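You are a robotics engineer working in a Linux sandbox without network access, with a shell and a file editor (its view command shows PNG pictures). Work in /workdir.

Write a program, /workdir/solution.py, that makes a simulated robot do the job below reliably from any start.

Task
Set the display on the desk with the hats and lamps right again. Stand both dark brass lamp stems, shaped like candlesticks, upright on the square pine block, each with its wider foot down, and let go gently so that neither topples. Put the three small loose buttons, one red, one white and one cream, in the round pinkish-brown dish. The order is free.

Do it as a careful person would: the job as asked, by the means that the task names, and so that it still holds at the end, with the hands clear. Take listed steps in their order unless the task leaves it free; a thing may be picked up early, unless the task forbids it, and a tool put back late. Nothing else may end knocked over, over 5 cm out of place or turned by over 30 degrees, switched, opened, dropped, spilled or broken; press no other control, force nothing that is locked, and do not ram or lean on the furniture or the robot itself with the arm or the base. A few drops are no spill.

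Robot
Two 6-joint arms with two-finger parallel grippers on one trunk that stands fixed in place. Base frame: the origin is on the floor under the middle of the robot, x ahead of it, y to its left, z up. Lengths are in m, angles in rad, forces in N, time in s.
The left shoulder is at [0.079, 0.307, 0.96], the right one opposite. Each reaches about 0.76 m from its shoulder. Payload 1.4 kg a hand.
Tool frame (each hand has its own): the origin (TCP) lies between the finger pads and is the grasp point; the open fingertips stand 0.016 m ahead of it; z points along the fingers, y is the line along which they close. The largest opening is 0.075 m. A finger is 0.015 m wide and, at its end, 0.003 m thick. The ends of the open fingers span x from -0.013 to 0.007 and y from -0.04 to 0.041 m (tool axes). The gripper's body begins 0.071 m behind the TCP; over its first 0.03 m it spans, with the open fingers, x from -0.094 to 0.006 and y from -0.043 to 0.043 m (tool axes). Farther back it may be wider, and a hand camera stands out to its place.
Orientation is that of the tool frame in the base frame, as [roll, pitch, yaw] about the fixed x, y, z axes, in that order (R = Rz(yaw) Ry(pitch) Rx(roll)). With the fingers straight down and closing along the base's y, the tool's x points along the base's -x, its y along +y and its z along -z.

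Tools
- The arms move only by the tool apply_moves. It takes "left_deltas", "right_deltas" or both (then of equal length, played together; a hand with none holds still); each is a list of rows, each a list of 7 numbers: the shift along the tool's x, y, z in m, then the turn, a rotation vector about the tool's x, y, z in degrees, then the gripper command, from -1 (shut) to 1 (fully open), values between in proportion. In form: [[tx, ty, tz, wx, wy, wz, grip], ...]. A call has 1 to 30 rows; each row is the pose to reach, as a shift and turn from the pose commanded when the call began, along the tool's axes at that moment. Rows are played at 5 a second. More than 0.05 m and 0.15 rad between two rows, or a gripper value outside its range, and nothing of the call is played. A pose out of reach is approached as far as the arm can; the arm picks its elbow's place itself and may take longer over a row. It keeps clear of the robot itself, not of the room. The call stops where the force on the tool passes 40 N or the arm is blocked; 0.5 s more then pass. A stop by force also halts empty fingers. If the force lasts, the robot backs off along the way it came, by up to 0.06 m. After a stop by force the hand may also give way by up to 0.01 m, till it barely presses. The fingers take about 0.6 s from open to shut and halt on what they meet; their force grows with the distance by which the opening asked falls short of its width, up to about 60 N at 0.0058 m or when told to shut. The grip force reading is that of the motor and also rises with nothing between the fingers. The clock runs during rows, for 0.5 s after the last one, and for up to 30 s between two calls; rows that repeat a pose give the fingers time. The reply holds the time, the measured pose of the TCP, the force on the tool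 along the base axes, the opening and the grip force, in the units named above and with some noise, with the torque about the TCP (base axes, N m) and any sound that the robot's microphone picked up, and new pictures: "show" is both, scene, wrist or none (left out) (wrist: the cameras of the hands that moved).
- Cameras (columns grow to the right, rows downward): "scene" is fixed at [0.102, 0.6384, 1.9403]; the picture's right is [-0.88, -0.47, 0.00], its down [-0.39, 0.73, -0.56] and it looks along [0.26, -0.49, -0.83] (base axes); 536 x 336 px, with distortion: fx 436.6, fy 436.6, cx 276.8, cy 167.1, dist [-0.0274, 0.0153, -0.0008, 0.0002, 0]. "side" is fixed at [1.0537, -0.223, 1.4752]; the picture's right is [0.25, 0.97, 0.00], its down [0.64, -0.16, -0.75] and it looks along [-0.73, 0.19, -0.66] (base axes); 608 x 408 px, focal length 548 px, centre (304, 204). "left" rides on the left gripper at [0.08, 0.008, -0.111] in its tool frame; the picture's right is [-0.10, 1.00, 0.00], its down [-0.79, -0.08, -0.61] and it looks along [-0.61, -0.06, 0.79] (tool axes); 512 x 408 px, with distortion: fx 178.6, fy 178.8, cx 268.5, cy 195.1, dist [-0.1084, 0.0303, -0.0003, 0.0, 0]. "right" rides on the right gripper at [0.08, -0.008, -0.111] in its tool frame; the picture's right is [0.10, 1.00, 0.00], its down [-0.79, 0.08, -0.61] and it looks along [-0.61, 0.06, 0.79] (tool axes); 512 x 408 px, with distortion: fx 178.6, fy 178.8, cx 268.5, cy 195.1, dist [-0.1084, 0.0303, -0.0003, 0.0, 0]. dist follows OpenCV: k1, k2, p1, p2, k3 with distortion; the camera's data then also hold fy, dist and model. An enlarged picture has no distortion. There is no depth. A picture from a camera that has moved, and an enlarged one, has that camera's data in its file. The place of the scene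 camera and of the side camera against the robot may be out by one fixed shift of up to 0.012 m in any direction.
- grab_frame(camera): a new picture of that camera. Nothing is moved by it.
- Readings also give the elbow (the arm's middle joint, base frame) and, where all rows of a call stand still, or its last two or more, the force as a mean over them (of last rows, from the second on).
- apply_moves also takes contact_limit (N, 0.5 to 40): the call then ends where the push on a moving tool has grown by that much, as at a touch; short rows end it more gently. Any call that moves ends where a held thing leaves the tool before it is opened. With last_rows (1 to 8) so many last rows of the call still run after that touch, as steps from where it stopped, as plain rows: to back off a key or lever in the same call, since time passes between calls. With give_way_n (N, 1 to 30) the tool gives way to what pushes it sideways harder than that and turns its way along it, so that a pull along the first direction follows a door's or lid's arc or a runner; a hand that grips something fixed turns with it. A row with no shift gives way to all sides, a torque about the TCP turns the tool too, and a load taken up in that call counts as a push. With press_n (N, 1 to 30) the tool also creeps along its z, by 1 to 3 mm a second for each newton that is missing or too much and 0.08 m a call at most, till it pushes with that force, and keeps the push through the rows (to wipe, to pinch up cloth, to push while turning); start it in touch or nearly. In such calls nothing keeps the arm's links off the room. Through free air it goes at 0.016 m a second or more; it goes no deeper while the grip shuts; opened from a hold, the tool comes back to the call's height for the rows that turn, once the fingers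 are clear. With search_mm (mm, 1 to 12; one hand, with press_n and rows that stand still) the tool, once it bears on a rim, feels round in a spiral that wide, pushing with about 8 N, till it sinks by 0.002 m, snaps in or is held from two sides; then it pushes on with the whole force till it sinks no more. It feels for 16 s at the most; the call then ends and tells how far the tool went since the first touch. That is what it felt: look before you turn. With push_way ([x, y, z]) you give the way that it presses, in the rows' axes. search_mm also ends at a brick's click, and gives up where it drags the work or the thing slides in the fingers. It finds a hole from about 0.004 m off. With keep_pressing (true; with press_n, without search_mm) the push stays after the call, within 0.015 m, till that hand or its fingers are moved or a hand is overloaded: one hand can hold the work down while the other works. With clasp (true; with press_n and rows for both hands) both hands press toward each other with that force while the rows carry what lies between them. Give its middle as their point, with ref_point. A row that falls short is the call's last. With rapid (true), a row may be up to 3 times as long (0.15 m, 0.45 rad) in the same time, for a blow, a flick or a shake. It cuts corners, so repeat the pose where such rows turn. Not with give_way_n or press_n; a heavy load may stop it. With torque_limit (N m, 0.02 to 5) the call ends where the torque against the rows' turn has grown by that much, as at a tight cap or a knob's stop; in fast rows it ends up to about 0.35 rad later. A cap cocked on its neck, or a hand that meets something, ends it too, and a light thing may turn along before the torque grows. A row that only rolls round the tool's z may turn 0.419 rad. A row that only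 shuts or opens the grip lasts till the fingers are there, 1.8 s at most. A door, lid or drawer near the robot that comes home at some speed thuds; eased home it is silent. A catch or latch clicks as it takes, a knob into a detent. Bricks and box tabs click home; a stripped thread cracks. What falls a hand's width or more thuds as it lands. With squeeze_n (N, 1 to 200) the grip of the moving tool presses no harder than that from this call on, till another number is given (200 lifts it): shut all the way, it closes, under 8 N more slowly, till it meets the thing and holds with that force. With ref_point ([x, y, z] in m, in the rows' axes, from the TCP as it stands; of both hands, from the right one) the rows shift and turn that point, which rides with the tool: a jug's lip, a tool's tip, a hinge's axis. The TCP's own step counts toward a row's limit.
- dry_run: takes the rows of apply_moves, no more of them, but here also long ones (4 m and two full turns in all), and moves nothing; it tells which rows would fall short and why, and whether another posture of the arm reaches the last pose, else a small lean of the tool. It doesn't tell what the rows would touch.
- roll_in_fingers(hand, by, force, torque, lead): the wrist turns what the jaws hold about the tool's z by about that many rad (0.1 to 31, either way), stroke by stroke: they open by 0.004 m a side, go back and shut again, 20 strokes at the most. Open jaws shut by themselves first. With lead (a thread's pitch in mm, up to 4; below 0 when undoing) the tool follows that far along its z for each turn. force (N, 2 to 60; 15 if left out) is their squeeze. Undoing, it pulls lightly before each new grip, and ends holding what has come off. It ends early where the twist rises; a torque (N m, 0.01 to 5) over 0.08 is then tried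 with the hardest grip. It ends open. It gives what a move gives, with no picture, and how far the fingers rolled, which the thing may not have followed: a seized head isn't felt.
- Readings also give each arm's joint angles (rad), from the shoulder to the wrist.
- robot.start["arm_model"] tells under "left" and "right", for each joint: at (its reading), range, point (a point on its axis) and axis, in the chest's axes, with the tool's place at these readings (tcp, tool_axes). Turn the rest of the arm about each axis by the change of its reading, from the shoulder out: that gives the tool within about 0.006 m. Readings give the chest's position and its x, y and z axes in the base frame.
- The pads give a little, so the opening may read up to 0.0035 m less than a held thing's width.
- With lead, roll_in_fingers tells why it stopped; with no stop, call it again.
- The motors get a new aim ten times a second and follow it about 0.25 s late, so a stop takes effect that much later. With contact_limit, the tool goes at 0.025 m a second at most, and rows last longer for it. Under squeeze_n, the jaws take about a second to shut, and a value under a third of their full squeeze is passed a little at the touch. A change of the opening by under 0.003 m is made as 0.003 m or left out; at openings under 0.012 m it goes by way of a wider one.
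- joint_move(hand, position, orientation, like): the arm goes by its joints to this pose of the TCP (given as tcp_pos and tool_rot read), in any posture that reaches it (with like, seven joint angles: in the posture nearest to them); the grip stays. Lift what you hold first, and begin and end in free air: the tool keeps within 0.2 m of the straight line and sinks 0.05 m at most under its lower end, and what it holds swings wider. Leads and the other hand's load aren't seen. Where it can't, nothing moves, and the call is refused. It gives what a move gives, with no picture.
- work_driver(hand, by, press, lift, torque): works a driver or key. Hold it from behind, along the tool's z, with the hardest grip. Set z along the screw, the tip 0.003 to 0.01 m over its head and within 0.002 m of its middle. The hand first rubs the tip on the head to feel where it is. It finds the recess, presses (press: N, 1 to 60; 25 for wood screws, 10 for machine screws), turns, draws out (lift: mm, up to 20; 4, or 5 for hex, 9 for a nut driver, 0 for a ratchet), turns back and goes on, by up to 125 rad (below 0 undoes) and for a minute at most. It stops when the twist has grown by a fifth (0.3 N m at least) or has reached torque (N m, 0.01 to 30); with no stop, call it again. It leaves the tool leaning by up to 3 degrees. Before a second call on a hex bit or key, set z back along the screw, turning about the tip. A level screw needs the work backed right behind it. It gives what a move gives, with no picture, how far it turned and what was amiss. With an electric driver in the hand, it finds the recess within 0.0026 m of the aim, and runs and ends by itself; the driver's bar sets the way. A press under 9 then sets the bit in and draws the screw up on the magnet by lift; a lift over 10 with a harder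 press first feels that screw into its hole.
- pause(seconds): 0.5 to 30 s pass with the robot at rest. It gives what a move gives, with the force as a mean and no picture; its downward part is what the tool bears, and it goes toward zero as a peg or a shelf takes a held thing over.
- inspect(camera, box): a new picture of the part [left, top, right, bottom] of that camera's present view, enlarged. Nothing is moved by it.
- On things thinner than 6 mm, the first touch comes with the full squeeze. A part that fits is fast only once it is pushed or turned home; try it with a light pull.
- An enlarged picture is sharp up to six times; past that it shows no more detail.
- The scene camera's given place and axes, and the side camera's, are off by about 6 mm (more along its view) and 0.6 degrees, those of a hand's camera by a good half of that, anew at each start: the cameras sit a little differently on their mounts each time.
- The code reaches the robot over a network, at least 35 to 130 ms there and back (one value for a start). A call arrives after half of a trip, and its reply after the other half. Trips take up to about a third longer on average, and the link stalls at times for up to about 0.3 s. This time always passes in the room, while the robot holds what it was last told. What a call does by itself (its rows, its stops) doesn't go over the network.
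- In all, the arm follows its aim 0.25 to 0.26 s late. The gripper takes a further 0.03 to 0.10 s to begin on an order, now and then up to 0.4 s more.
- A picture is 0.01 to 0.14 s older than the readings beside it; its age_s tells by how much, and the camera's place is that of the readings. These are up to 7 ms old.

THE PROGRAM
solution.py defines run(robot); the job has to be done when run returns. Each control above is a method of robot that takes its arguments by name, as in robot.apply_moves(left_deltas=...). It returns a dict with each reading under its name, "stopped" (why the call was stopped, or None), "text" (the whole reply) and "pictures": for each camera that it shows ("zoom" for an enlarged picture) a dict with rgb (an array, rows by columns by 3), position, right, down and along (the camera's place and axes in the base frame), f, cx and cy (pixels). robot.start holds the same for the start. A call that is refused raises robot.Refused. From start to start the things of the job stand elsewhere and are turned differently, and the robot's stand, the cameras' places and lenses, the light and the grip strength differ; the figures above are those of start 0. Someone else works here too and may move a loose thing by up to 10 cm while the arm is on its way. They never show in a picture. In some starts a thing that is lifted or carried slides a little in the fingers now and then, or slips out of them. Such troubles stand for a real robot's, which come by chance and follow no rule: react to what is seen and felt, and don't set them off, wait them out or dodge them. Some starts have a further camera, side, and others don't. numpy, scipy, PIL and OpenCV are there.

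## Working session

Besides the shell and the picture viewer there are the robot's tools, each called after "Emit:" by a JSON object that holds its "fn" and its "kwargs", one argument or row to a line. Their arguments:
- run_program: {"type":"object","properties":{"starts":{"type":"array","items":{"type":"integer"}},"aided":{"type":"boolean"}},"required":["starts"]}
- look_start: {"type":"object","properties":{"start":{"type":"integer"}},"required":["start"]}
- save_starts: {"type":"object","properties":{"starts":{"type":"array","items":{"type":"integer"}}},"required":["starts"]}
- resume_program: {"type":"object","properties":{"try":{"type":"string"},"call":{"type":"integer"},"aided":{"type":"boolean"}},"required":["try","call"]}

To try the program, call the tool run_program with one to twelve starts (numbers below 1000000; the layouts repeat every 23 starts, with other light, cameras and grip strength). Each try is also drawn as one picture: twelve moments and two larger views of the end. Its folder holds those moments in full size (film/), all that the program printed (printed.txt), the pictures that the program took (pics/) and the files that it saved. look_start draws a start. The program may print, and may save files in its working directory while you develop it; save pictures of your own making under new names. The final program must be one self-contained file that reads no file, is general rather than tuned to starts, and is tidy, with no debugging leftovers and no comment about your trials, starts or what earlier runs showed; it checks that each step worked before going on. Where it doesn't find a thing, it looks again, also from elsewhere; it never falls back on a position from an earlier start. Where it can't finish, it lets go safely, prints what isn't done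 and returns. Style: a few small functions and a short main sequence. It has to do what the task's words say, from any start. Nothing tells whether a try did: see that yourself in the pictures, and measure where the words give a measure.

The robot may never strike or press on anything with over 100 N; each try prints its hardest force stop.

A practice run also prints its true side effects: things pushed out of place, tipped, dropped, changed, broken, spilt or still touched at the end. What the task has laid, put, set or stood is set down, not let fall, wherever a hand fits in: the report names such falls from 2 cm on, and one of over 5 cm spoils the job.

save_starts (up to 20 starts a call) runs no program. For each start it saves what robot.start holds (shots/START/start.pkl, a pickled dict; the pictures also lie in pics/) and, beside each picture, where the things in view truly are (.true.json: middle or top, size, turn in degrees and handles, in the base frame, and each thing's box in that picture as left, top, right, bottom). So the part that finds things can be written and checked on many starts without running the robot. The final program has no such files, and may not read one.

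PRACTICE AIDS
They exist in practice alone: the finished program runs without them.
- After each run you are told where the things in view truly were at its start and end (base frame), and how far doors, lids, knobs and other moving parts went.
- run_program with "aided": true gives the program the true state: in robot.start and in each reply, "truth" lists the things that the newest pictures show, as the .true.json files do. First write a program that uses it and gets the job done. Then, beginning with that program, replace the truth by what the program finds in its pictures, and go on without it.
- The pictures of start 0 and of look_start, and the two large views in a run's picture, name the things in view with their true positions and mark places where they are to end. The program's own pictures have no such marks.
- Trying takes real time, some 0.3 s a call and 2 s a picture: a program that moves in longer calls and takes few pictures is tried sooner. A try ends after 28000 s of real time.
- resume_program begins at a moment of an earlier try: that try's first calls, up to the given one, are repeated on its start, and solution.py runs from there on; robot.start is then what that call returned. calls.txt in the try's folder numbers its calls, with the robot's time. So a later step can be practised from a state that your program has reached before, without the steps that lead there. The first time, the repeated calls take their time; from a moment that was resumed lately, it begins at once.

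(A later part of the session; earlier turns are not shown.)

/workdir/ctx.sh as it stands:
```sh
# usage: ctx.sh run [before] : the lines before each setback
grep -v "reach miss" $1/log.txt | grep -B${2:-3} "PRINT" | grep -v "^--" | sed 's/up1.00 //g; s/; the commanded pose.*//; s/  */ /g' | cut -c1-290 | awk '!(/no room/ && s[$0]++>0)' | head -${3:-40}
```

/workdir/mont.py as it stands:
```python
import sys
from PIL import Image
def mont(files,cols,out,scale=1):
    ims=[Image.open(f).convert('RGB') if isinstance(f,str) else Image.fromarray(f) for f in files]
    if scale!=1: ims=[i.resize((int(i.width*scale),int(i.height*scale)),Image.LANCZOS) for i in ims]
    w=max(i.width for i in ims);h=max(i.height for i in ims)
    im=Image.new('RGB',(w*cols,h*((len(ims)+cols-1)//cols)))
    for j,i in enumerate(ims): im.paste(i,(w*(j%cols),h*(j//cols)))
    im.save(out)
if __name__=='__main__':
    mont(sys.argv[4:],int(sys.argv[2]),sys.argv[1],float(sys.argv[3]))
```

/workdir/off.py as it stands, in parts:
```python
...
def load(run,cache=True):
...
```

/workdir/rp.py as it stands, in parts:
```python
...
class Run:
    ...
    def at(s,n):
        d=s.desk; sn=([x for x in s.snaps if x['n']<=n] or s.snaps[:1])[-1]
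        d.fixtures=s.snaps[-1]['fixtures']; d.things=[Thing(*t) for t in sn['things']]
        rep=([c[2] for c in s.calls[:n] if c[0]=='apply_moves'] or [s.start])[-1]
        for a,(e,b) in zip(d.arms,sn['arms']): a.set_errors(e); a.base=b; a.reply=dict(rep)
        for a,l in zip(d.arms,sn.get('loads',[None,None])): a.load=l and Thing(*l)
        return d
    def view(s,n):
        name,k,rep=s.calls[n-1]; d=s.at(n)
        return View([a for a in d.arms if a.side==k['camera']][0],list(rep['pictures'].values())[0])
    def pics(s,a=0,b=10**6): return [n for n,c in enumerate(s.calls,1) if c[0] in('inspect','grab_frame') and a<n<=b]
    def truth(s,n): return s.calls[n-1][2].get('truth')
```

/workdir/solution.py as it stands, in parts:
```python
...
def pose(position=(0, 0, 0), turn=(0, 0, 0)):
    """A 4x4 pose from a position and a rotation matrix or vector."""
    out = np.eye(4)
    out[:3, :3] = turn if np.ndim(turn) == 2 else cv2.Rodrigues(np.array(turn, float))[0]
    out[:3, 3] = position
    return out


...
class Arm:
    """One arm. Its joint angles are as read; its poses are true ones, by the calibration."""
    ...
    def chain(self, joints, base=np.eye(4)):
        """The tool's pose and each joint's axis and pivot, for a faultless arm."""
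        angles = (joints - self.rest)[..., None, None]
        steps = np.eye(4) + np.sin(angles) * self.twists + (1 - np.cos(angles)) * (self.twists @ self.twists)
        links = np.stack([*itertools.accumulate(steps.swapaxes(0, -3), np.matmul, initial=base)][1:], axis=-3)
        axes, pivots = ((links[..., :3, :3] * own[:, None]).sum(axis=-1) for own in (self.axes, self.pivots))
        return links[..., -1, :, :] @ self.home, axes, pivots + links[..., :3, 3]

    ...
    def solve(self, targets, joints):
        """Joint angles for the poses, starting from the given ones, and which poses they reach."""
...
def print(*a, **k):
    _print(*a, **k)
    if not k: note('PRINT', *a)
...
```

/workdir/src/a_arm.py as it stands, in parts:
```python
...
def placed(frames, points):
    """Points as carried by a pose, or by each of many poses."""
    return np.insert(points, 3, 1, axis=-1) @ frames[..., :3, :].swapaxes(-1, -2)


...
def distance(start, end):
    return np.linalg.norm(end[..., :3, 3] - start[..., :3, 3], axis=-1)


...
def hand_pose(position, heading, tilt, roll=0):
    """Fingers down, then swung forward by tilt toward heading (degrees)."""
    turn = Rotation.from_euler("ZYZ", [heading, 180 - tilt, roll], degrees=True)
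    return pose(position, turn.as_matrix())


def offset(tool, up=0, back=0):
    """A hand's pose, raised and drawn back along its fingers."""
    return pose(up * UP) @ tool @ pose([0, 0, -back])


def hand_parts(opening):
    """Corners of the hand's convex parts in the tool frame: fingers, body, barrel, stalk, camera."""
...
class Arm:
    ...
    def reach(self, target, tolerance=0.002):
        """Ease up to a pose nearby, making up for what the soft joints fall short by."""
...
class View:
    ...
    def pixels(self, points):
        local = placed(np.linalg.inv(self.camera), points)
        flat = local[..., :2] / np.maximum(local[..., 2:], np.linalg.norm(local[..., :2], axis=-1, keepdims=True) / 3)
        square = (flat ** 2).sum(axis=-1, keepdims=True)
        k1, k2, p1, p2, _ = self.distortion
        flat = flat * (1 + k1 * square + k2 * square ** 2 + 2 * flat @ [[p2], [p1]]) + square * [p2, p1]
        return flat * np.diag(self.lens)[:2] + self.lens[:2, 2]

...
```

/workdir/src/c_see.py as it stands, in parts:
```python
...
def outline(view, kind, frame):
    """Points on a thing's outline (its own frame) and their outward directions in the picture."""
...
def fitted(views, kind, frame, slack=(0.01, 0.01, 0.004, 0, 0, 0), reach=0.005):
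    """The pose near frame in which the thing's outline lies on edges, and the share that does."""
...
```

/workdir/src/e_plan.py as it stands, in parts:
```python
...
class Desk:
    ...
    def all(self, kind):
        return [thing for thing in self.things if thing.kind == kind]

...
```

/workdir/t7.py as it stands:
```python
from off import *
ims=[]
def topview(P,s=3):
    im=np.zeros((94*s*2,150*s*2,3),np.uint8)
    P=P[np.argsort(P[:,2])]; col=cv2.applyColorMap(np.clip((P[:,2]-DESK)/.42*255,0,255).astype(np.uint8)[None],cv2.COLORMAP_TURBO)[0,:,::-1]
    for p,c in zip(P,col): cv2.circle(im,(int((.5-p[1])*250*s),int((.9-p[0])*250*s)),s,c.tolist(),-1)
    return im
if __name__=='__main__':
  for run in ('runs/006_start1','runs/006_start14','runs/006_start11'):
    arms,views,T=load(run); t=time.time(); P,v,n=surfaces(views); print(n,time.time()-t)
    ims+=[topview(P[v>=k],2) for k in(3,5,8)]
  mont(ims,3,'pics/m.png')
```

```bash
cd /workdir; grep -v "reach miss" runs/010_start8/log.txt | sed 's/up1.00 //g; s/  */ /g' | cut -c1-160 | awk '$1>=352 && $1<=379 {p=1} p{print} /do not come/{if(p) exit}' | head -50
```

```text
352 788s straddle/reach r 4 [ 525.6 -348.8 793.5] h-65 t40.2 l0.4 w37.6 g0 [0 0 2] 
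353 789s straddle/reach r 2 [ 524.6 -353.1 786.3] h-65 t40.3 l0.3 w37.6 g0 [1 0 2] 
354 790s straddle/reach r 2 [ 522.5 -354.8 779.4] h-65 t40.1 l-0.8 w37.6 g0 [-4 0 1] 
355 791s straddle/reach r 2 [ 524.1 -354.1 780.2] h-65 t40.0 l-0.5 w37.6 g0 [-3 0 0] 
356 792s straddle/reach r 2 [ 526.1 -354.8 781.4] h-65 t40.1 l0.1 w37.6 g0 [2 1 0] 
357 793s straddle/touch_down r 4 [ 529. -354.7 776. ] h-65 t40.4 l0.7 w37.6 g0 [0 0 2] 
358 794s straddle/touch_down r 4 [ 529.7 -353.5 773.5] h-65 t40.3 l0.7 w31.6 g0 [-2 1 5] 
359 true ite button [ 543. -350. 762.] tilt 0
 fitted button shift [ 3.9 -5.9 0.1] turn [0. 0. 0.] m0.95 (0s)
360 796s straddle/reach r 2 [ 529.7 -360.1 773.7] h-65 t39.9 l0.4 w37.6 g0 [-4 0 2] 
361 797s straddle/reach r 2 [ 529.1 -364.5 775.5] h-65 t39.9 l-0.0 w37.6 g0 [-4 0 1] 
362 798s straddle/reach r 2 [ 527.8 -364.6 775.5] h-65 t39.7 l-0.4 w37.6 g0 [-4 0 0] 
363 799s straddle/reach r 2 [ 529.7 -365.2 777.7] h-65 t39.7 l-0.2 w37.6 g0 [-1 0 -1] 
364 800s straddle/touch_down r 4 [ 533.1 -365.1 773.9] h-65 t40.0 l0.4 w37.6 g0 [-2 0 3] 
365 802s straddle/touch_down r 4 [ 533.2 -365.2 773.1] h-65 t40.0 l0.4 w31.9 g0 [-4 1 5] 
366 true ite button [ 543. -350. 762.] tilt 0
 fitted button shift [ 0.1 -1. 0.1] turn [0. 0. 0.] m0.96 (0s)
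367 803s straddle/reach r 2 [ 532.1 -363.8 774.3] h-65 t40.3 l-0.1 w37.8 g0 [2 0 1] 
368 804s straddle/reach r 2 [ 531.9 -364.7 774.3] h-65 t40.5 l0.2 w37.9 g0 [4 1 1] 
369 805s straddle/reach r 2 [ 531. -363.1 774.2] h-65 t40.3 l0.3 w37.9 g0 [-1 -1 -1] 
370 806s straddle/touch_down r 4 [ 531.3 -363.1 773.8] h-65 t40.4 l0.3 w37.9 g0 [1 0 3] 
371 808s straddle/touch_down r 4 [ 531.4 -363.6 773.5] h-65 t40.4 l0.4 w32.3 g1 [1 1 6] 
372 true ite button [ 543. -350. 762.] tilt 0
 fitted button shift [-0.4 2.5 -0. ] turn [0. 0. 0.] m0.97 (0s)
373 809s straddle/reach r 2 [ 531.6 -360.6 773.6] h-65 t40.5 l0.5 w38.2 g0 [ 1 -1 2] 
374 810s straddle/reach r 2 [ 529.2 -358.6 774.1] h-65 t40.3 l-0.1 w38.2 g0 [ 0 -2 0] 
375 811s straddle/reach r 2 [ 527.8 -357.2 774.7] h-65 t40.0 l-0.4 w38.2 g1 [ 3 -1 -2] 
376 812s straddle/reach r 2 [ 524.4 -354.4 775.1] h-65 t38.7 l-0.9 w38.2 g0 [-1 -1 -1] 
377 813s straddle/touch_down r 4 [ 524.5 -354.4 774.3] h-65 t38.7 l-0.9 w38.1 g0 [-3 -2 2] 
378 815s straddle/touch_down r 4 [ 526. -352.4 773.5] h-65 t38.9 l-0.7 w31.9 g0 [-4 -1 5] 
379 true ite button [ 543. -350. 762.] tilt 0
 fitted button shift [ 0.4 0.8 -0. ] turn [0. 0. 0.] m0.97 (0s)
PRINT Looking again: the fingers do not come to stand beside the button
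```

```bash
cd /workdir; grep -v "reach miss" runs/010_start6/log.txt | sed 's/up1.00 //g; s/  */ /g' | cut -c1-160 | grep -B36 -m1 "do not come"
```

```text
106 231s take/grip r 3 [ 314. -247.9 1021.7] h-1 t1.5 l2.6 w38.0 g0 [0 1 0] 
107 235s take/travel r 17 [ 514.5 -245.6 820.3] h-19 t19.3 l0.0 w38.0 g0 [-6 -2 0] 
108 true ite button [ 541. -231. 762.] tilt 0
 fitted button shift [-1.2 -0.7 0. ] turn [0. 0. 0.] m0.92 (0s)
109 236s straddle/reach r 4 [ 526.6 -250.2 797.5] h-20 t20.7 l0.6 w38.0 g0 [0 0 3] 
110 237s straddle/reach r 2 [ 524.8 -251.9 785. ] h-20 t20.3 l0.3 w38.0 g0 [0 0 2] 
111 238s straddle/reach r 2 [ 524. -253. 781.4] h-20 t20.0 l0.1 w38.0 g0 [0 0 0] 
112 240s straddle/touch_down r 4 [ 524.8 -253.8 771.5] h-20 t20.1 l0.2 w38.0 g0 [0 1 2] 
113 241s straddle/touch_down r 4 [ 524.7 -254.2 771.1] h-20 t20.1 l0.0 w31.0 g0 [-3 0 4] 
114 true ite button [ 541. -231. 762.] tilt 0
 fitted button shift [ 4.3 -0.8 -0. ] turn [0. 0. 0.] m0.96 (0s)
115 242s straddle/reach r 3 [ 526.4 -252.7 771.7] h-20 t18.8 l-0.5 w38.0 g0 [-8 1 4] 
116 243s straddle/reach r 2 [ 535.9 -255.4 772. ] h-20 t20.4 l0.1 w38.0 g0 [-4 -1 2] 
117 244s straddle/reach r 2 [ 535.9 -254.4 771.8] h-20 t20.5 l0.2 w38.0 g0 [4 2 0] 
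118 245s straddle/reach r 2 [ 534.3 -254.3 771.6] h-20 t20.2 l-0.0 w38.0 g0 [ 2 0 -1] 
119 247s straddle/touch_down r 4 [ 534.6 -254.2 771.6] h-20 t20.2 l0.0 w38.0 g0 [3 0 3] 
120 248s straddle/touch_down r 4 [ 534.9 -254.2 771.3] h-20 t20.3 l0.0 w31.1 g1 [2 0 5] 
121 true ite button [ 541. -231. 762.] tilt 0
 fitted button shift [-0.3 1.4 -0.1] turn [0. 0. 0.] m0.96 (0s)
122 249s straddle/reach r 2 [ 534. -252.8 771. ] h-20 t20.4 l-0.0 w38.1 g0 [5 0 2] 
123 250s straddle/reach r 2 [ 534. -252.8 772.1] h-20 t20.9 l0.3 w38.1 g0 [7 0 1] 
124 251s straddle/reach r 2 [ 528.8 -252.5 771.8] h-20 t19.9 l-0.3 w38.1 g0 [ 3 -1 0] 
125 252s straddle/reach r 2 [ 525.2 -252.4 773. ] h-20 t19.0 l-0.6 w38.1 g0 [ 2 -1 -1] 
126 254s straddle/touch_down r 4 [ 524.9 -252.5 772.1] h-20 t18.9 l-0.6 w38.1 g0 [1 0 2] 
127 255s straddle/touch_down r 4 [ 524.9 -252.1 771.6] h-20 t18.9 l-0.5 w30.9 g0 [1 0 5] 
128 true ite button [ 541. -231. 762.] tilt 0
 fitted button shift [-0.4 1.8 -0.1] turn [0. 0. 0.] m0.96 (0s)
129 256s straddle/reach r 3 [ 528.3 -250. 771.8] h-20 t19.4 l-0.9 w37.8 g0 [-6 -2 3] 
130 257s straddle/reach r 2 [ 536.3 -246.6 772.7] h-20 t20.3 l0.5 w38.0 g0 [-4 -2 1] 
131 258s straddle/reach r 2 [ 535.2 -247.1 773.5] h-20 t20.1 l0.3 w38.0 g0 [-1 0 1] 
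132 259s straddle/reach r 2 [ 534.9 -248.1 773.4] h-20 t20.0 l0.2 w38.0 g0 [1 0 0] 
133 260s straddle/reach r 2 [ 531.6 -248.5 774. ] h-20 t19.2 l-0.2 w38.0 g0 [-2 0 -1] 
134 262s straddle/touch_down r 4 [ 535.3 -248. 773.6] h-20 t19.9 l0.2 w38.0 g0 [-2 0 2] 
135 263s straddle/touch_down r 4 [ 534.6 -248. 771.8] h-20 t19.8 l0.2 w31.0 g1 [1 1 5] 
136 true ite button [ 541. -231. 762.] tilt 0
 fitted button shift [ 0.1 -1.4 -0.1] turn [0. 0. 0.] m0.96 (0s)
PRINT Looking again: the fingers do not come to stand beside the button
```

```bash
cd /workdir; cat rp.py; cat > t36.py <<'E'
import sys,pickle,numpy as np
from solution import *
import builtins; print=builtins.print
np.set_printoptions(precision=2,suppress=True,linewidth=200)
class R: pass
for run in sys.argv[1:]:
    start,calls,snaps=pickle.load(open(f'runs/{run}/log.pkl','rb'))
    r=R(); r.start=start
    for side in ('right',):
        arm=Arm(r,side); cmd=arm.chain(arm.joints)[0]; prev=arm.joints; rows=[]
        for name,k,rep in calls:
            if name!='apply_moves' or side+'_deltas' not in k: continue
            d=np.array(k[side+'_deltas'][-1]); cmd=cmd@pose(d[:3],np.radians(d[3:6]))
            if rep['stopped'] or 'press_n' in k: break
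            q=np.array(rep[side+'_joint angles']); qc=arm.solve(cmd[None],q)[0][0]
            T,ax,pv=arm.chain(q); tau=np.cross(ax,T[:3,3]-pv)@rep[side+'_contact_force']+ax@rep[side+'_torque']
            rows.append((qc-q,tau,q-prev)); prev=q
        e,tau,dq=map(np.array,zip(*rows))
        print(run,side,len(rows))
        for j in (0,1,3,4,5,6):
            A=np.column_stack([e[:,j],np.ones(len(e))]); c=np.linalg.lstsq(A,tau[:,j],rcond=None)[0]
            p,n=dq[:,j]>0.02,dq[:,j]<-0.02
            print(j,'k,c',c,'res %.3f'%np.std(A@c-tau[:,j]),'e+ %.1f±%.1f e- %.1f±%.1f mrad'%(e[p,j].mean()*1e3,e[p,j].std()*1e3,e[n,j].mean()*1e3,e[n,j].std()*1e3),'tau+ %.2f±%.2f tau- %.2f±%.2f'%(tau[p,j].mean(),tau[p,j].std(),tau[n,j].mean(),tau[n,j].std()))
E
OMP_NUM_THREADS=1 python t36.py 010_start6 010_start8 010_start1 010_start19
```

```text
"""replay helpers for runs with log.pkl=(start,calls,snaps)"""
from off import *
from t7 import topview
from t11 import ht
class Run:
    def __init__(s,run):
        s.name=run; s.start,s.calls,s.snaps=pickle.load(open(run+'/log.pkl','rb')); s.desk=Desk(s); s.at(10**6)
    def at(s,n):
        d=s.desk; sn=([x for x in s.snaps if x['n']<=n] or s.snaps[:1])[-1]
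        d.fixtures=s.snaps[-1]['fixtures']; d.things=[Thing(*t) for t in sn['things']]
        rep=([c[2] for c in s.calls[:n] if c[0]=='apply_moves'] or [s.start])[-1]
        for a,(e,b) in zip(d.arms,sn['arms']): a.set_errors(e); a.base=b; a.reply=dict(rep)
        for a,l in zip(d.arms,sn.get('loads',[None,None])): a.load=l and Thing(*l)
        return d
    def view(s,n):
        name,k,rep=s.calls[n-1]; d=s.at(n)
        return View([a for a in d.arms if a.side==k['camera']][0],list(rep['pictures'].values())[0])
    def pics(s,a=0,b=10**6): return [n for n,c in enumerate(s.calls,1) if c[0] in('inspect','grab_frame') and a<n<=b]
    def truth(s,n): return s.calls[n-1][2].get('truth')
010_start6 right 17
0 k,c [-39.72  -0.03] res 0.364 e+ 3.2±0.8 e- -3.2±0.7 mrad tau+ -0.24±0.37 tau- 0.31±0.28
1 k,c [20.77  0.05] res 0.708 e+ 7.9±3.2 e- -8.8±2.7 mrad tau+ 0.34±0.84 tau- -0.31±0.43
3 k,c [-205.48    0.72] res 0.847 e+ 6.3±2.5 e- -2.1±4.1 mrad tau+ -1.23±0.38 tau- 1.60±0.63
4 k,c [47.18  0.49] res 0.949 e+ -0.1±3.6 e- -7.3±4.2 mrad tau+ 0.88±0.48 tau- -0.36±0.79
5 k,c [-3.19  0.01] res 0.142 e+ 9.7±1.7 e- -5.1±1.9 mrad tau+ 0.01±0.19 tau- -0.02±0.13
6 k,c [-21.64  -0.01] res 0.096 e+ 7.1±2.5 e- -4.6±1.3 mrad tau+ -0.17±0.13 tau- 0.11±0.06
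010_start8 right 17
0 k,c [-40.13   0.09] res 0.255 e+ 1.8±2.9 e- -3.2±1.5 mrad tau+ -0.14±0.24 tau- 0.36±0.17
1 k,c [20.78  0.  ] res 0.456 e+ 8.0±3.7 e- -8.8±4.3 mrad tau+ 0.24±0.36 tau- -0.13±0.50
3 k,c [-65.74   0.08] res 1.230 e+ 3.2±2.5 e- -7.4±5.5 mrad tau+ -1.08±0.90 tau- 1.01±0.94
4 k,c [5.9  0.21] res 0.966 e+ -0.1±3.0 e- -6.5±3.4 mrad tau+ 1.01±0.25 tau- -0.38±0.93
5 k,c [ 9.5  -0.03] res 0.107 e+ 6.2±3.2 e- -5.2±3.5 mrad tau+ 0.04±0.16 tau- -0.11±0.05
6 k,c [-10.78   0.02] res 0.105 e+ 5.8±5.3 e- -4.9±3.9 mrad tau+ -0.07±0.10 tau- 0.16±0.06
010_start1 right 19
0 k,c [-41.61   0.04] res 0.199 e+ 3.8±1.8 e- -3.8±2.6 mrad tau+ -0.18±0.20 tau- 0.28±0.22
1 k,c [-5.2   0.26] res 0.430 e+ 10.1±3.2 e- -10.7±3.7 mrad tau+ 0.32±0.46 tau- 0.25±0.32
3 k,c [-68.59   0.33] res 0.804 e+ 8.8±4.6 e- -9.1±2.4 mrad tau+ -0.43±0.75 tau- 1.11±0.58
4 k,c [13.8   0.38] res 0.711 e+ 4.7±4.0 e- -7.5±4.7 mrad tau+ 0.75±0.63 tau- 0.00±0.69
5 k,c [ 5.23 -0.04] res 0.099 e+ 7.6±2.3 e- -4.8±3.7 mrad tau+ -0.02±0.14 tau- -0.05±0.11
6 k,c [-11.66  -0.03] res 0.086 e+ 5.1±2.0 e- -5.4±2.5 mrad tau+ -0.11±0.10 tau- 0.08±0.08
010_start19 right 29
0 k,c [-46.91   0.03] res 0.271 e+ 4.5±1.4 e- -4.0±1.6 mrad tau+ -0.22±0.37 tau- 0.30±0.22
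1 k,c [-36.17   0.2 ] res 0.874 e+ 7.6±4.1 e- -15.1±6.6 mrad tau+ 0.17±0.95 tau- 0.37±0.95
3 k,c [-82.79  -0.04] res 0.799 e+ 4.8±9.6 e- -12.6±7.6 mrad tau+ -0.66±0.73 tau- 1.15±1.03
4 k,c [-0.87  0.16] res 0.780 e+ -5.7±15.0 e- -16.0±13.8 mrad tau+ 0.62±0.84 tau- -0.17±0.69
5 k,c [-5.46 -0.04] res 0.120 e+ 7.7±1.5 e- -7.6±0.9 mrad tau+ -0.13±0.13 tau- -0.02±0.09
6 k,c [-9.57 -0.01] res 0.077 e+ 7.3±3.6 e- -4.9±2.2 mrad tau+ -0.08±0.12 tau- 0.09±0.08
```

```bash
cd /workdir; cat pics.py ov.py; python ov.py runs/010_start1 217 303 408 363
```

```text
import sys,pickle,numpy as np,cv2
from mont import mont
start,calls,snaps=pickle.load(open(sys.argv[1]+'/log.pkl','rb')); ims=[]
for n in map(int,sys.argv[2:]):
    for p in calls[n-1][2]['pictures'].values():
        im=cv2.resize(p['rgb'][::-1,::-1],(480,382),interpolation=cv2.INTER_AREA); cv2.putText(im,str(n),(5,20),0,.7,(0,255,0),2); ims.append(im)
mont(ims,3,'pics/m.png')
"""overlay of what the program knew on its pictures: ov.py RUN call..."""
from rp import *
r=Run(sys.argv[1]); ims=[]
for n in map(int,sys.argv[2:]):
    v=r.view(n); im=(np.sqrt(v.rgb*255.)).astype(np.uint8); arm=v.arm
    for t in r.desk.things+([Thing(arm.load.kind,arm.tool@arm.load.frame)] if arm.load else []):
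        for p in v.pixels(placed(t.frame,outline(v,t.kind,t.frame)[0])): cv2.circle(im,tuple(p.astype(int)),0,(0,255,0),1)
    im[cv2.Canny(v.free*255,50,100)>0]=(255,0,0)
    im=cv2.resize(im[::-1,::-1],(480,382),interpolation=cv2.INTER_AREA); cv2.putText(im,str(n),(5,20),0,.7,(0,255,0),2); ims.append(im)
mont(ims,3,'pics/m.png')
```

View /workdir/pics/m.png

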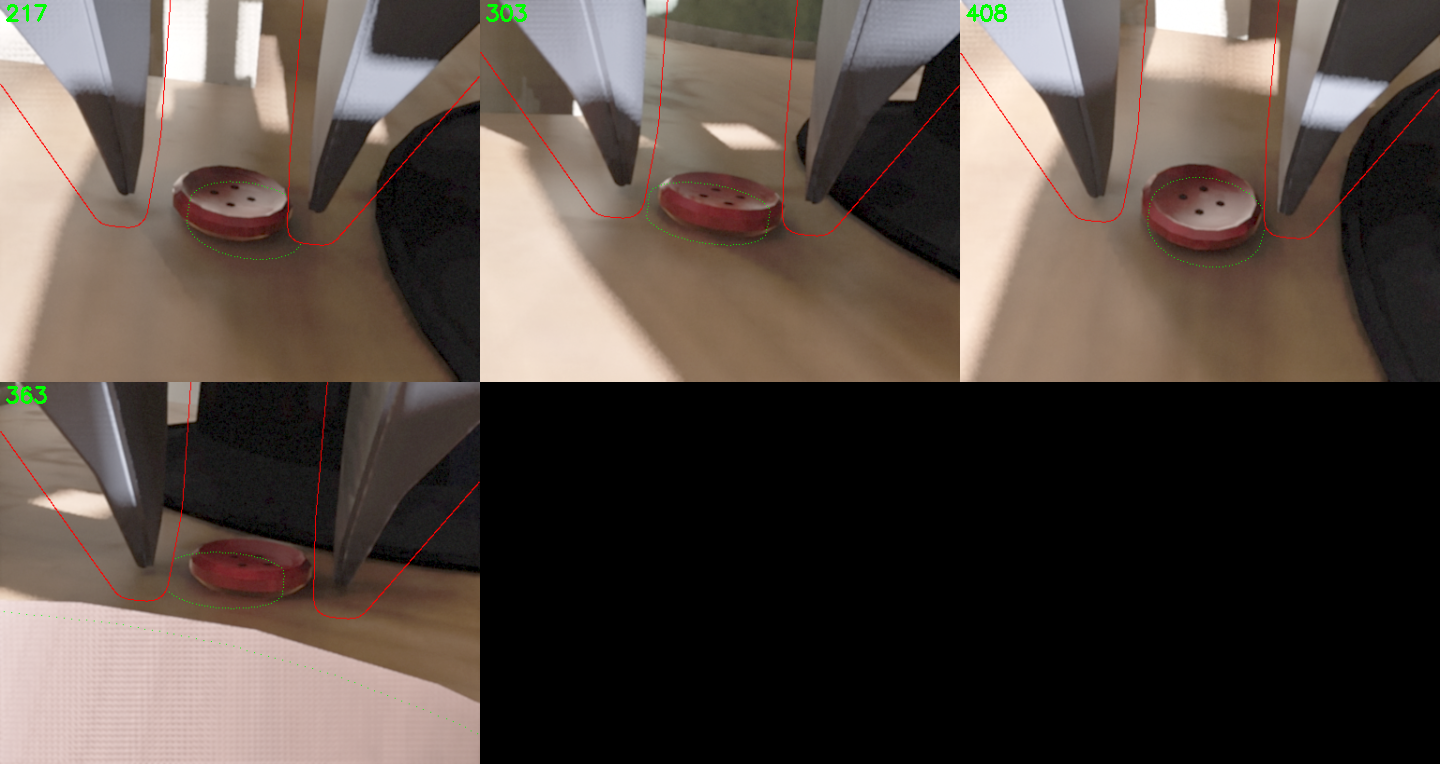

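```bash
cd /workdir; cat > t37.py <<'E'
from rp import *
r=Run(sys.argv[1]); ims=[]
for n in map(int,sys.argv[2:]):
    v=r.view(n); arm=v.arm
    b=min(r.desk.all('button'),key=lambda t:distance(t.frame,arm.tool))
    z=placed(arm.tool,hand_parts(0)[0][:4])[:,2].min()
    for dz in (0,-0.0015):
      f0=pose([*b.frame[:2,3],z+dz])
      out=[fitted([v],'button',pose([x,y,0])@f0,(0.004,0.004,0.0003,0,0,0)) for x in(0,-.005,.005) for y in (0,-.005,.005)]
      print(n,dz,np.round([o[1] for o in out],2).tolist(), max(out,key=lambda o:o[1])[0][:3,3]*1000)
    im=(np.sqrt(v.rgb*255.)).astype(np.uint8)
    for (f,m),c in ((out[0],(0,0,255)),(max(out,key=lambda o:o[1]),(0,255,0))):
        for p in v.pixels(placed(f,outline(v,'button',f)[0])): cv2.circle(im,tuple(p.astype(int)),0,c,1)
    ims.append(cv2.resize(im[::-1,::-1],(480,382),interpolation=cv2.INTER_AREA))
mont(ims,3,'pics/m.png')
E
OMP_NUM_THREADS=1 python t37.py runs/010_start1 217 303 408; sh ctx.sh runs/010_start19 5 60 | grep -A0 -B5 "not seen\|stopped in"
```

```text
217 0 [0.93, 0.67, 0.93, 0.93, 0.59, 0.93, 0.64, 0.52, 0.58] [ 574.4  -145.56  758.94]
217 -0.0015 [0.94, 0.58, 0.94, 0.94, 0.5, 0.95, 0.95, 0.56, 0.95] [ 576.53 -143.9   757.46]
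303 0 [0.96, 0.96, 0.67, 0.96, 0.96, 0.63, 0.96, 0.96, 0.61] [ 576.63 -149.12  759.39]
303 -0.0015 [0.96, 0.96, 0.88, 0.95, 0.96, 0.5, 0.96, 0.96, 0.96] [ 580.36 -148.14  758.09]
408 0 [0.9, 0.9, 0.86, 0.9, 0.9, 0.89, 0.56, 0.51, 0.54] [ 566.84 -154.23  760.48]
408 -0.0015 [0.93, 0.93, 0.93, 0.93, 0.93, 0.93, 0.55, 0.57, 0.54] [ 568.07 -152.95  758.96]
163 330s straddle/reach r 2 [ 607.6 -106.6 781.9] h-15 t30.3 l4.8 w38.4 g0 [2 1 1] 
164 331s straddle/touch_down r 4 [ 608.3 -106.4 774.8] h-15 t30.5 l4.9 w38.4 g0 [0 0 2] 
165 333s straddle/touch_down r 4 [ 609. -107.7 772.1] h-15 t30.3 l4.9 w32.4 g0 [0 0 4] 
166 true red button [638. -98. 762.] tilt 0
 fitted button shift [-3.6 4.5 -0.1] turn [0. 0. 0.] m0.50 (0s)
PRINT Looking again: the button is not seen where it was
--
245 518s straddle/reach r 2 [ 544.3 -263.8 783.9] h120 t-20.1 l4.9 w38.4 g0 [-4 -1 1] 
246 519s straddle/touch_down r 4 [ 545. -264.5 774. ] h120 t-20.1 l4.9 w38.4 g0 [-5 -2 2] 
247 521s straddle/touch_down r 4 [ 546.8 -264.3 774.4] h120 t-20.3 l4.8 w32.2 g0 [-7 -2 4] 
248 true eam button [ 626. -280. 762.] tilt 0
 fitted button shift [-2.9 -1.3 0. ] turn [0. 0. 0.] m0.47 (0s)
PRINT Looking again: the button is not seen where it was
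--
PRINT Looking again: the right hand is held up
396 833s straddle/touch_down r 4 [ 602.2 -110.9 774. ] h55 t29.0 l5.2 w37.9 g0 [1 0 4] 
397 835s straddle/touch_down r 4 [ 606.8 -110. 773. ] h55 t29.6 l4.5 w31.7 g0 [3 1 3] 
398 true red button [ 620. -101. 762.] tilt 0
 fitted button shift [8.7 2.8 0.1] turn [0. 0. 0.] m0.97 (0s)
399 838s straddle/reach r 24 [ 603.7 -109.4 765.4] h55 t29.3 l5.2 w37.7 g0 [11 2 -2] stopped in row 13 (right hand): the force on the tool passed its limit at 40 N (the readings are from after the stop)
PRINT Looking again: stopped in row 13 (right hand): the force on the tool passed its limit at 40 N (the readings are from after the stop)
```

View /workdir/pics/m.png

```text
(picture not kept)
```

```bash
cd /workdir
cat > t38.py <<'E'
from rp import *
np.set_printoptions(precision=2)
r=Run(sys.argv[1]); side=sys.argv[2]
for n in range(int(sys.argv[3]),int(sys.argv[4])+1): print(n,r.calls[n-1][0],r.calls[n-1][2].get(side+'_joint angles'))
E
OMP_NUM_THREADS=1 python t38.py runs/010_start19 right 392 400; grep "best_take" runs/010_start19/log.txt; sh ctx.sh runs/010_start18 9 22;  sh ctx.sh runs/010_start14 4 80 | grep -B4 "no clear\|no room"; sh ctx.sh runs/010_start12 9 80 | grep -B9 "not in the f"
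```

```text
392 apply_moves [0.311, 1.377, 0.0, 0.422, 0.894, 1.239, -0.616]
393 apply_moves [0.309, 1.363, 0.0, 0.438, 0.888, 1.237, -0.623]
394 apply_moves [0.302, 1.361, 0.0, 0.417, 0.913, 1.255, -0.625]
395 apply_moves [0.304, 1.368, 0.0, 0.419, 0.923, 1.253, -0.625]
396 apply_moves [0.304, 1.356, 0.0, 0.445, 0.911, 1.253, -0.625]
397 apply_moves [0.304, 1.379, 0.0, 0.405, 0.913, 1.255, -0.625]
398 inspect None
399 apply_moves [0.305, 1.375, 0.0, 0.442, 0.89, 1.251, -0.62]
400 apply_moves [0.291, 1.229, 0.0, 0.627, 0.85, 1.25, -0.634]
   best_take stem right [ 470.  -138.5  839.5] h20 t50.0 l0.0 rate 0.98 (26s)
   best_take stem left [686.5 199.5 842.2] h-10 t70.0 l0.0 rate 0.91 (2s)
   best_take button right [ 618.  -102.2  776.9] h10 t30.0 l0.0 rate 0.69 (6s)
   best_take button right [ 612.8 -106.1  776.1] h-15 t30.1 l4.6 rate 0.77 (7s)
   best_take button right [ 616.8 -111.8  776.2] h65 t40.0 l0.0 rate 0.70 (7s)
   best_take button right [ 544.7 -266.4  778.7] h120 t-20.1 l4.6 rate 0.68 (7s)
   best_take button right [ 613.5 -106.5  774.5] h-15 t30.1 l4.6 rate 0.76 (7s)
   best_take button right [ 607.6 -114.1  776.8] h-100 t-20.1 l4.6 rate 0.66 (7s)
   best_take button right [ 596.5 -112.2  774.9] h55 t30.1 l4.6 rate 0.60 (24s)
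   best_take button right [ 600.1 -280.7  780. ] h115 t-30.0 l0.0 rate 0.87 (9s)
   best_take button right [ 520.1 -169.4  778.5] h-0 t10.0 l0.0 rate 0.96 (8s)
   best_take button right [ 595.8 -112.   774.4] h30 t30.1 l4.6 rate 0.64 (7s)
89 true brass stem [ 460. -243. 832.] tilt 0
 fitted stem shift [-0.9 2.5 0. ] turn [0. 0. 0.] m0.74 (0s)
90 167s take/reach l 6 [ 464.3 -249.8 849.5] h-60 t61.2 l0.1 w67.8 g0 [-4 7 1] 
91 168s take/reach l 3 [ 464.4 -249.9 838.4] h-60 t59.9 l0.0 w67.8 g0 [-4 7 1] 
92 169s take/reach l 2 [ 466. -252.1 844. ] h-60 t60.3 l0.1 w67.8 g0 [-5 7 1] 
93 170s take/reach l 2 [ 465.9 -250.9 842.3] h-60 t59.8 l0.1 w67.8 g0 [-4 6 0] 
94 172s take/grip l 3 [ 467.6 -250.9 842. ] h-60 t59.9 l0.0 w32.9 g37 [-3 5 1] 
95 173s take/reach l 4 [ 464.5 -247.1 842.9] h-60 t57.9 l-0.2 w32.9 g36 [ 0 -1 -3] 
96 175s take/reach l 4 [ 459.9 -242.2 850.7] h-60 t55.6 l-0.6 w32.9 g36 [ 9 -11 -4] 
PRINT Looking again: the left hand is held up
 check_load [ 449.9 -226.9 770.9] up0.997 in hand [76.2 0. 30. ] (1s)
98 177s recover/withdraw l 6 [ 457.6 -240.4 890. ] h-60 t55.7 l-0.7 w32.9 g36 [ 0 0 -4] 
 take_stock button [ 514.6 -353.3 759. ] m0.91; button [ 507.9 -286.1 758.4] m0.85; button [ 519.2 -213.2 761.7] m0.77; block [453.7 -5.2 764.1] m0.68; dish [712.4 394.2 758.4] m0.76; stem [524.2 24.6 765.7] m0.72 (4s)
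101 true brass stem [ 449. -231. 881.] tilt 2
 check_load [ 447.6 -225.2 810.1] up0.997 in hand [76.2 0. 30. ] (6s)
 best_put 0.85 (1s)
102 190s put/travel l 25 [462.7 24. 924.3] h-16 t59.8 l-1.2 w32.9 g36 [ 3 -3 -3] 
103 true brass stem [451. 24. 912.] tilt 2
 fitted block shift [-0.5 1.3 0. ] turn [0. 0. 0.] m0.29 (0s)
PRINT Looking again: the block is not seen where it was
188 354s straddle/reach r 2 [ 514.6 -349.5 776.9] h80 t-35.9 l1.1 w37.6 g0 [2 1 1] 
189 355s straddle/touch_down r 4 [ 515.4 -349.3 777.1] h80 t-35.8 l0.8 w37.6 g0 [-1 0 4] 
342 true red button [573. 6. 766.] tilt 0
 fitted button shift [-0.4 -2.3 0. ] turn [0. 0. 0.] m0.98 (0s)
 best_take button right [ 548.8 -136.2 777.1] h135 t-10.0 l0.0 rate 0.83 (7s)
343 695s take/grip r 3 [500.1 4.3 876.3] h20 t39.3 l-0.3 w37.8 g0 [ 2 0 -2] 
PRINT Looking again: no clear way
 take_stock block [507.2 152.8 760.3] m0.52; dish [546.4 26.3 759.3] m0.64; stem [467.9 156. 794.6] m0.69; stem [546. 154.7 794.7] m0.67; button [ 594.7 -222. 758.9] m0.70; button [563.5 22.9 760.4] m0.64; button [ 548.9 -137.5 759. ] m0.59 (15s)
 best_take button right [ 548.7 -137.2 775.2] h135 t-10.0 l0.0 rate 0.82 (8s)
374 803s take/grip r 3 [ 228.3 -133.6 997.4] h1 t0.3 l-0.4 w37.8 g0 [ 0 -1 0] 
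PRINT Looking again: no clear way
--
PRINT Looking again: the right hand is held up
411 911s release/grip r 8 [ 537.6 -138. 779.2] h-15 t18.9 l-5.3 w38.2 g0 [0 0 0] 
412 914s release/withdraw r 16 [ 516. -126.7 889.5] h-15 t18.4 l-5.9 w38.2 g0 [ 1 0 -1] 
 take_stock block [505.7 152.8 760.8] m0.57; dish [548. 26.2 759.2] m0.71; stem [468.2 156.1 794.6] m0.77; stem [546.2 154.2 794.2] m0.75; button [ 596.9 -222.6 758. ] m0.78; button [562.9 23.1 760. ] m0.70; button [ 546.2 -142.7 758.5] m0.55 (11s)
PRINT Looking again: there is no room to take the button
245 471s straddle/touch_down r 4 [ 538.5 -179.5 777.6] h75 t20.4 l-0.6 w37.8 g0 [0 0 2] 
246 473s straddle/touch_down r 4 [ 540.5 -179. 776.2] h75 t20.7 l-1.1 w31.9 g0 [1 0 4] 
247 true eam button [ 538. -173. 763.] tilt 0
 fitted button shift [ 2.9 -0.3 -0. ] turn [0. 0. 0.] m0.67 (0s)
 straddle [-0.9 4.5 0.1] (40s)
248 476s take/grip r 3 [ 541.4 -177.7 775.5] h75 t21.1 l-1.2 w0.0 g13 [0 0 4] 
249 477s take/reach r 2 [ 532.4 -180.4 775.5] h75 t19.7 l0.7 w0.0 g12 [-6 -1 0] 
250 478s take/reach r 2 [ 533. -180.3 780. ] h75 t19.7 l0.8 w0.0 g12 [-3 0 -1] 
251 479s take/reach r 2 [ 535.9 -178.6 787.1] h75 t20.0 l0.3 w0.0 g12 [ 1 0 -2] 
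PRINT Looking again: the button is not in the fingers
```

```bash
cd /workdir; python ov.py runs/010_start8 428; cp pics/m.png pics/a.png; python ov.py runs/010_start18 103; cp pics/m.png pics/b.png; python ov.py runs/010_start12 247; python -c "
import cv2,numpy as np
cv2.imwrite('pics/m.png',np.hstack([cv2.imread('pics/%s.png'%n)[:382,:480] for n in 'abm']))"; grep -v "reach miss" runs/010_start12/log.txt | sed 's/  */ /g' | grep -B32 "^247 " | cut -c1-110
```

```text
 fitted button shift [-0.3 -1. -0.1] turn [0. 0. 0.] m0.96 (0s)
PRINT Looking again: the fingers do not come to stand beside the button
191 361s recover/withdraw r 13 [ 494.8 -145. 862.5] h-30 t28.5 l-0.8 w32.6 g0 [ 0 -1 -2] 
 take_stock block [416.3 37.7 760.3] up1.00 m0.53; dish [454.7 -89.6 759.9] up1.00 m0.70; stem [459.7 33.9 794
 best_take button right [ 530.5 -168.9 777.9] h75 t20.0 l0.0 rate 0.89 (7s)
223 442s take/grip r 3 [ 326.7 -214.3 996.5] h0 t1.6 l0.4 w37.6 g0 [ 0 0 -1] 
224 448s take/travel r 17 [ 482.2 -179.9 957.6] h53 t13.1 l5.0 w37.6 g0 [0 0 2] 
225 452s take/travel r 16 [ 528.2 -175. 821.7] h75 t20.1 l-0.1 w37.6 g0 [0 0 1] 
226 true eam button [ 532. -173. 762.] tilt 0
 fitted button shift [ 2.1 -2. 0. ] turn [0. 0. 0.] m0.91 (0s)
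227 453s straddle/reach r 4 [ 530.4 -174. 796.8] h75 t20.2 l-0.4 w37.6 g0 [-5 -2 1] 
228 454s straddle/reach r 2 [ 529.1 -173.4 786.7] h75 t20.0 l0.2 w37.6 g0 [ 0 -1 0] 
229 455s straddle/reach r 2 [ 529.5 -172. 782.7] h75 t20.0 l0.3 w37.6 g0 [-3 -1 1] 
230 456s straddle/touch_down r 4 [ 531.7 -170.5 775. ] h75 t20.2 l-0.1 w37.6 g0 [0 0 3] 
231 458s straddle/touch_down r 4 [ 531.6 -170.5 774.7] h75 t20.2 l-0.2 w32.3 g1 [ 3 -2 5] 
232 true eam button [ 532. -173. 762.] tilt 0
 fitted button shift [-0. -4.2 -0.1] turn [0. 0. 0.] m0.77 (0s)
233 459s straddle/reach r 2 [ 535. -174. 775.9] h75 t20.7 l-0.8 w38.5 g0 [4 2 1] 
234 460s straddle/reach r 2 [ 532.9 -176. 775.7] h75 t20.9 l-0.6 w38.5 g0 [7 2 1] 
235 461s straddle/reach r 2 [ 525.2 -180.7 775.3] h75 t19.6 l1.1 w38.5 g0 [-1 1 -1] 
236 462s straddle/touch_down r 4 [ 525.6 -180.6 775.3] h75 t19.7 l1.0 w38.5 g0 [-1 1 3] 
237 464s straddle/touch_down r 4 [ 527.6 -181. 775.1] h75 t19.6 l0.5 w30.8 g0 [1 1 4] 
238 true eam button [ 532. -173. 762.] tilt 0
 fitted button shift [ 0.8 -3.2 -0. ] turn [0. 0. 0.] m0.73 (0s)
239 465s straddle/reach r 3 [ 524.7 -180.3 775.4] h75 t19.3 l2.0 w37.6 g0 [-3 1 4] 
240 466s straddle/reach r 2 [ 535.7 -183.1 775.1] h75 t19.5 l-0.3 w37.8 g1 [-12 -2 2] 
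241 467s straddle/reach r 2 [ 537. -182.8 776.1] h75 t19.6 l-0.5 w37.8 g0 [-3 1 1] 
242 468s straddle/reach r 2 [ 535.7 -182. 777.3] h75 t19.8 l-0.1 w37.8 g0 [-2 0 0] 
243 469s straddle/reach r 2 [ 533.8 -180.5 778.1] h75 t19.9 l0.4 w37.8 g0 [-3 0 -1] 
244 470s straddle/reach r 2 [ 534.3 -180.4 778.2] h75 t19.9 l0.3 w37.8 g0 [ 1 -1 0] 
245 471s straddle/touch_down r 4 [ 538.5 -179.5 777.6] h75 t20.4 l-0.6 w37.8 g0 [0 0 2] 
246 473s straddle/touch_down r 4 [ 540.5 -179. 776.2] h75 t20.7 l-1.1 w31.9 g0 [1 0 4] 
247 true eam button [ 538. -173. 763.] tilt 0
```

View /workdir/pics/m.png

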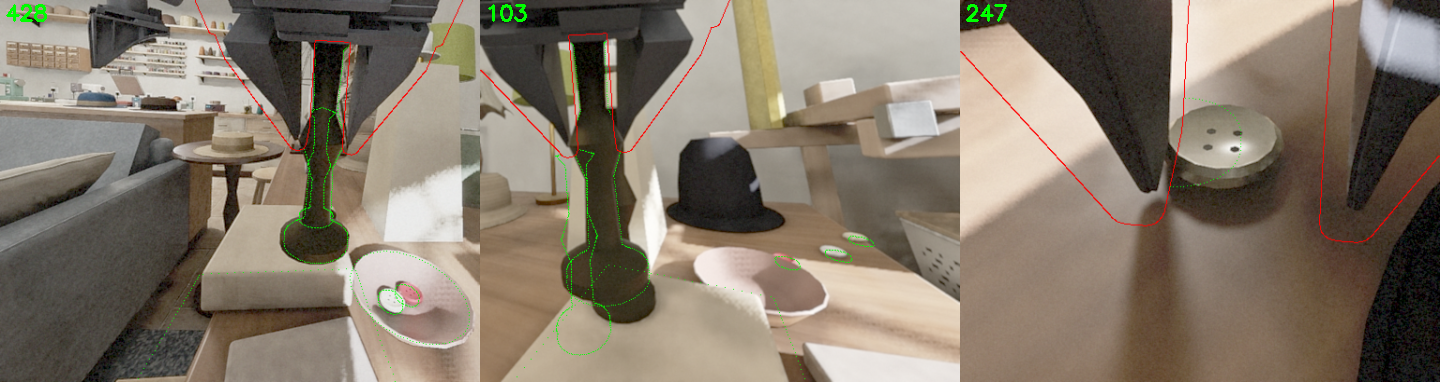

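```bash
cd /workdir; cat > t39.py <<'E'
from rp import *
for run in sys.argv[1:]:
    r=Run(run); last={}
    for n in r.pics():
        for t in r.truth(n) or []:
            if 'plinth' in t['name'] or 'dish' in t['name']:
                c=np.array(t['centre'])
                if t['name'] not in last or np.linalg.norm(c-last[t['name']])>0.004: print(run,n,t['name'],c*1000); last[t['name']]=c
E
OMP_NUM_THREADS=1 python t39.py runs/010_start8 runs/010_start18 runs/010_start19; grep -o "take_stock.*" runs/010_start8/log.txt | grep -o "block [^;]*"; echo;  grep -o "take_stock.*" runs/010_start18/log.txt | grep -o "block [^;]*"
cat > t40.py <<'E'
from rp import *
np.set_printoptions(precision=2)
r=Run('runs/010_start14'); d=r.at(374); arm=d.arms[0]
T=offset(hand_pose([.5487,-.1372,.7752],135,-10),.015,.03)
print(arm.solve(T[None],arm.rest), arm.limits, arm.joints)
print(arm.solve(hand_pose([.5487,-.1372,.7752],135,-10)[None],arm.rest))
E
OMP_NUM_THREADS=1 python t40.py
```

```text
runs/010_start8 1 pine lamp plinth [421.  32. 777.]
runs/010_start8 1 pin dish [455. -97. 772.]
runs/010_start18 1 pine lamp plinth [456.  -3. 777.]
runs/010_start18 1 pin dish [ 490. -132.  772.]
runs/010_start18 343 pin dish [ 484. -136.  772.]
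runs/010_start19 1 pine lamp plinth [527.  67. 777.]
runs/010_start19 1 pin dish [561. -61. 772.]
runs/010_start19 347 pin dish [556. -63. 772.]
runs/010_start19 398 pin dish [552. -64. 772.]
block [417.3  22.2 760.6] up1.00 m0.67
block [416.3  21.3 761.4] up1.00 m0.48
block [417.7  21.8 760. ] up1.00 m0.50
block [417.   21.7 760.7] up1.00 m0.47
block [417.   22.1 760.4] up1.00 m0.49
block [324.9 -72.  763. ] up1.00 m0.51
block [419.   23.1 760.7] up1.00 m0.57
block [416.4  21.7 761.3] up1.00 m0.48
block [417.2  22.1 760.6] up1.00 m0.49

block [456.6  -2.7 761. ] up1.00 m0.73
block [453.7  -5.2 764.1] up1.00 m0.68
block [456.4  -4.2 761.5] up1.00 m0.57
block [456.2  -2.9 761.3] up1.00 m0.50
block [457.   -3.1 760.4] up1.00 m0.54
block [456.5  -2.2 760.6] up1.00 m0.48
block [456.8  -3.1 760.5] up1.00 m0.53
(array([[ 0.44,  2.  ,  0.  ,  0.09,  1.48,  1.75, -1.9 ]]), array([False])) [[-2.52 -1.48  0.    0.09 -1.48  0.09 -2.  ]
 [ 2.96  2.    0.    2.99  1.48  3.05  2.  ]] [0.64 0.01 0.   1.74 1.38 1.59 0.64]
(array([[ 0.43,  1.04,  0.  ,  1.12,  0.91,  1.75, -1.92]]), array([ True]))
```

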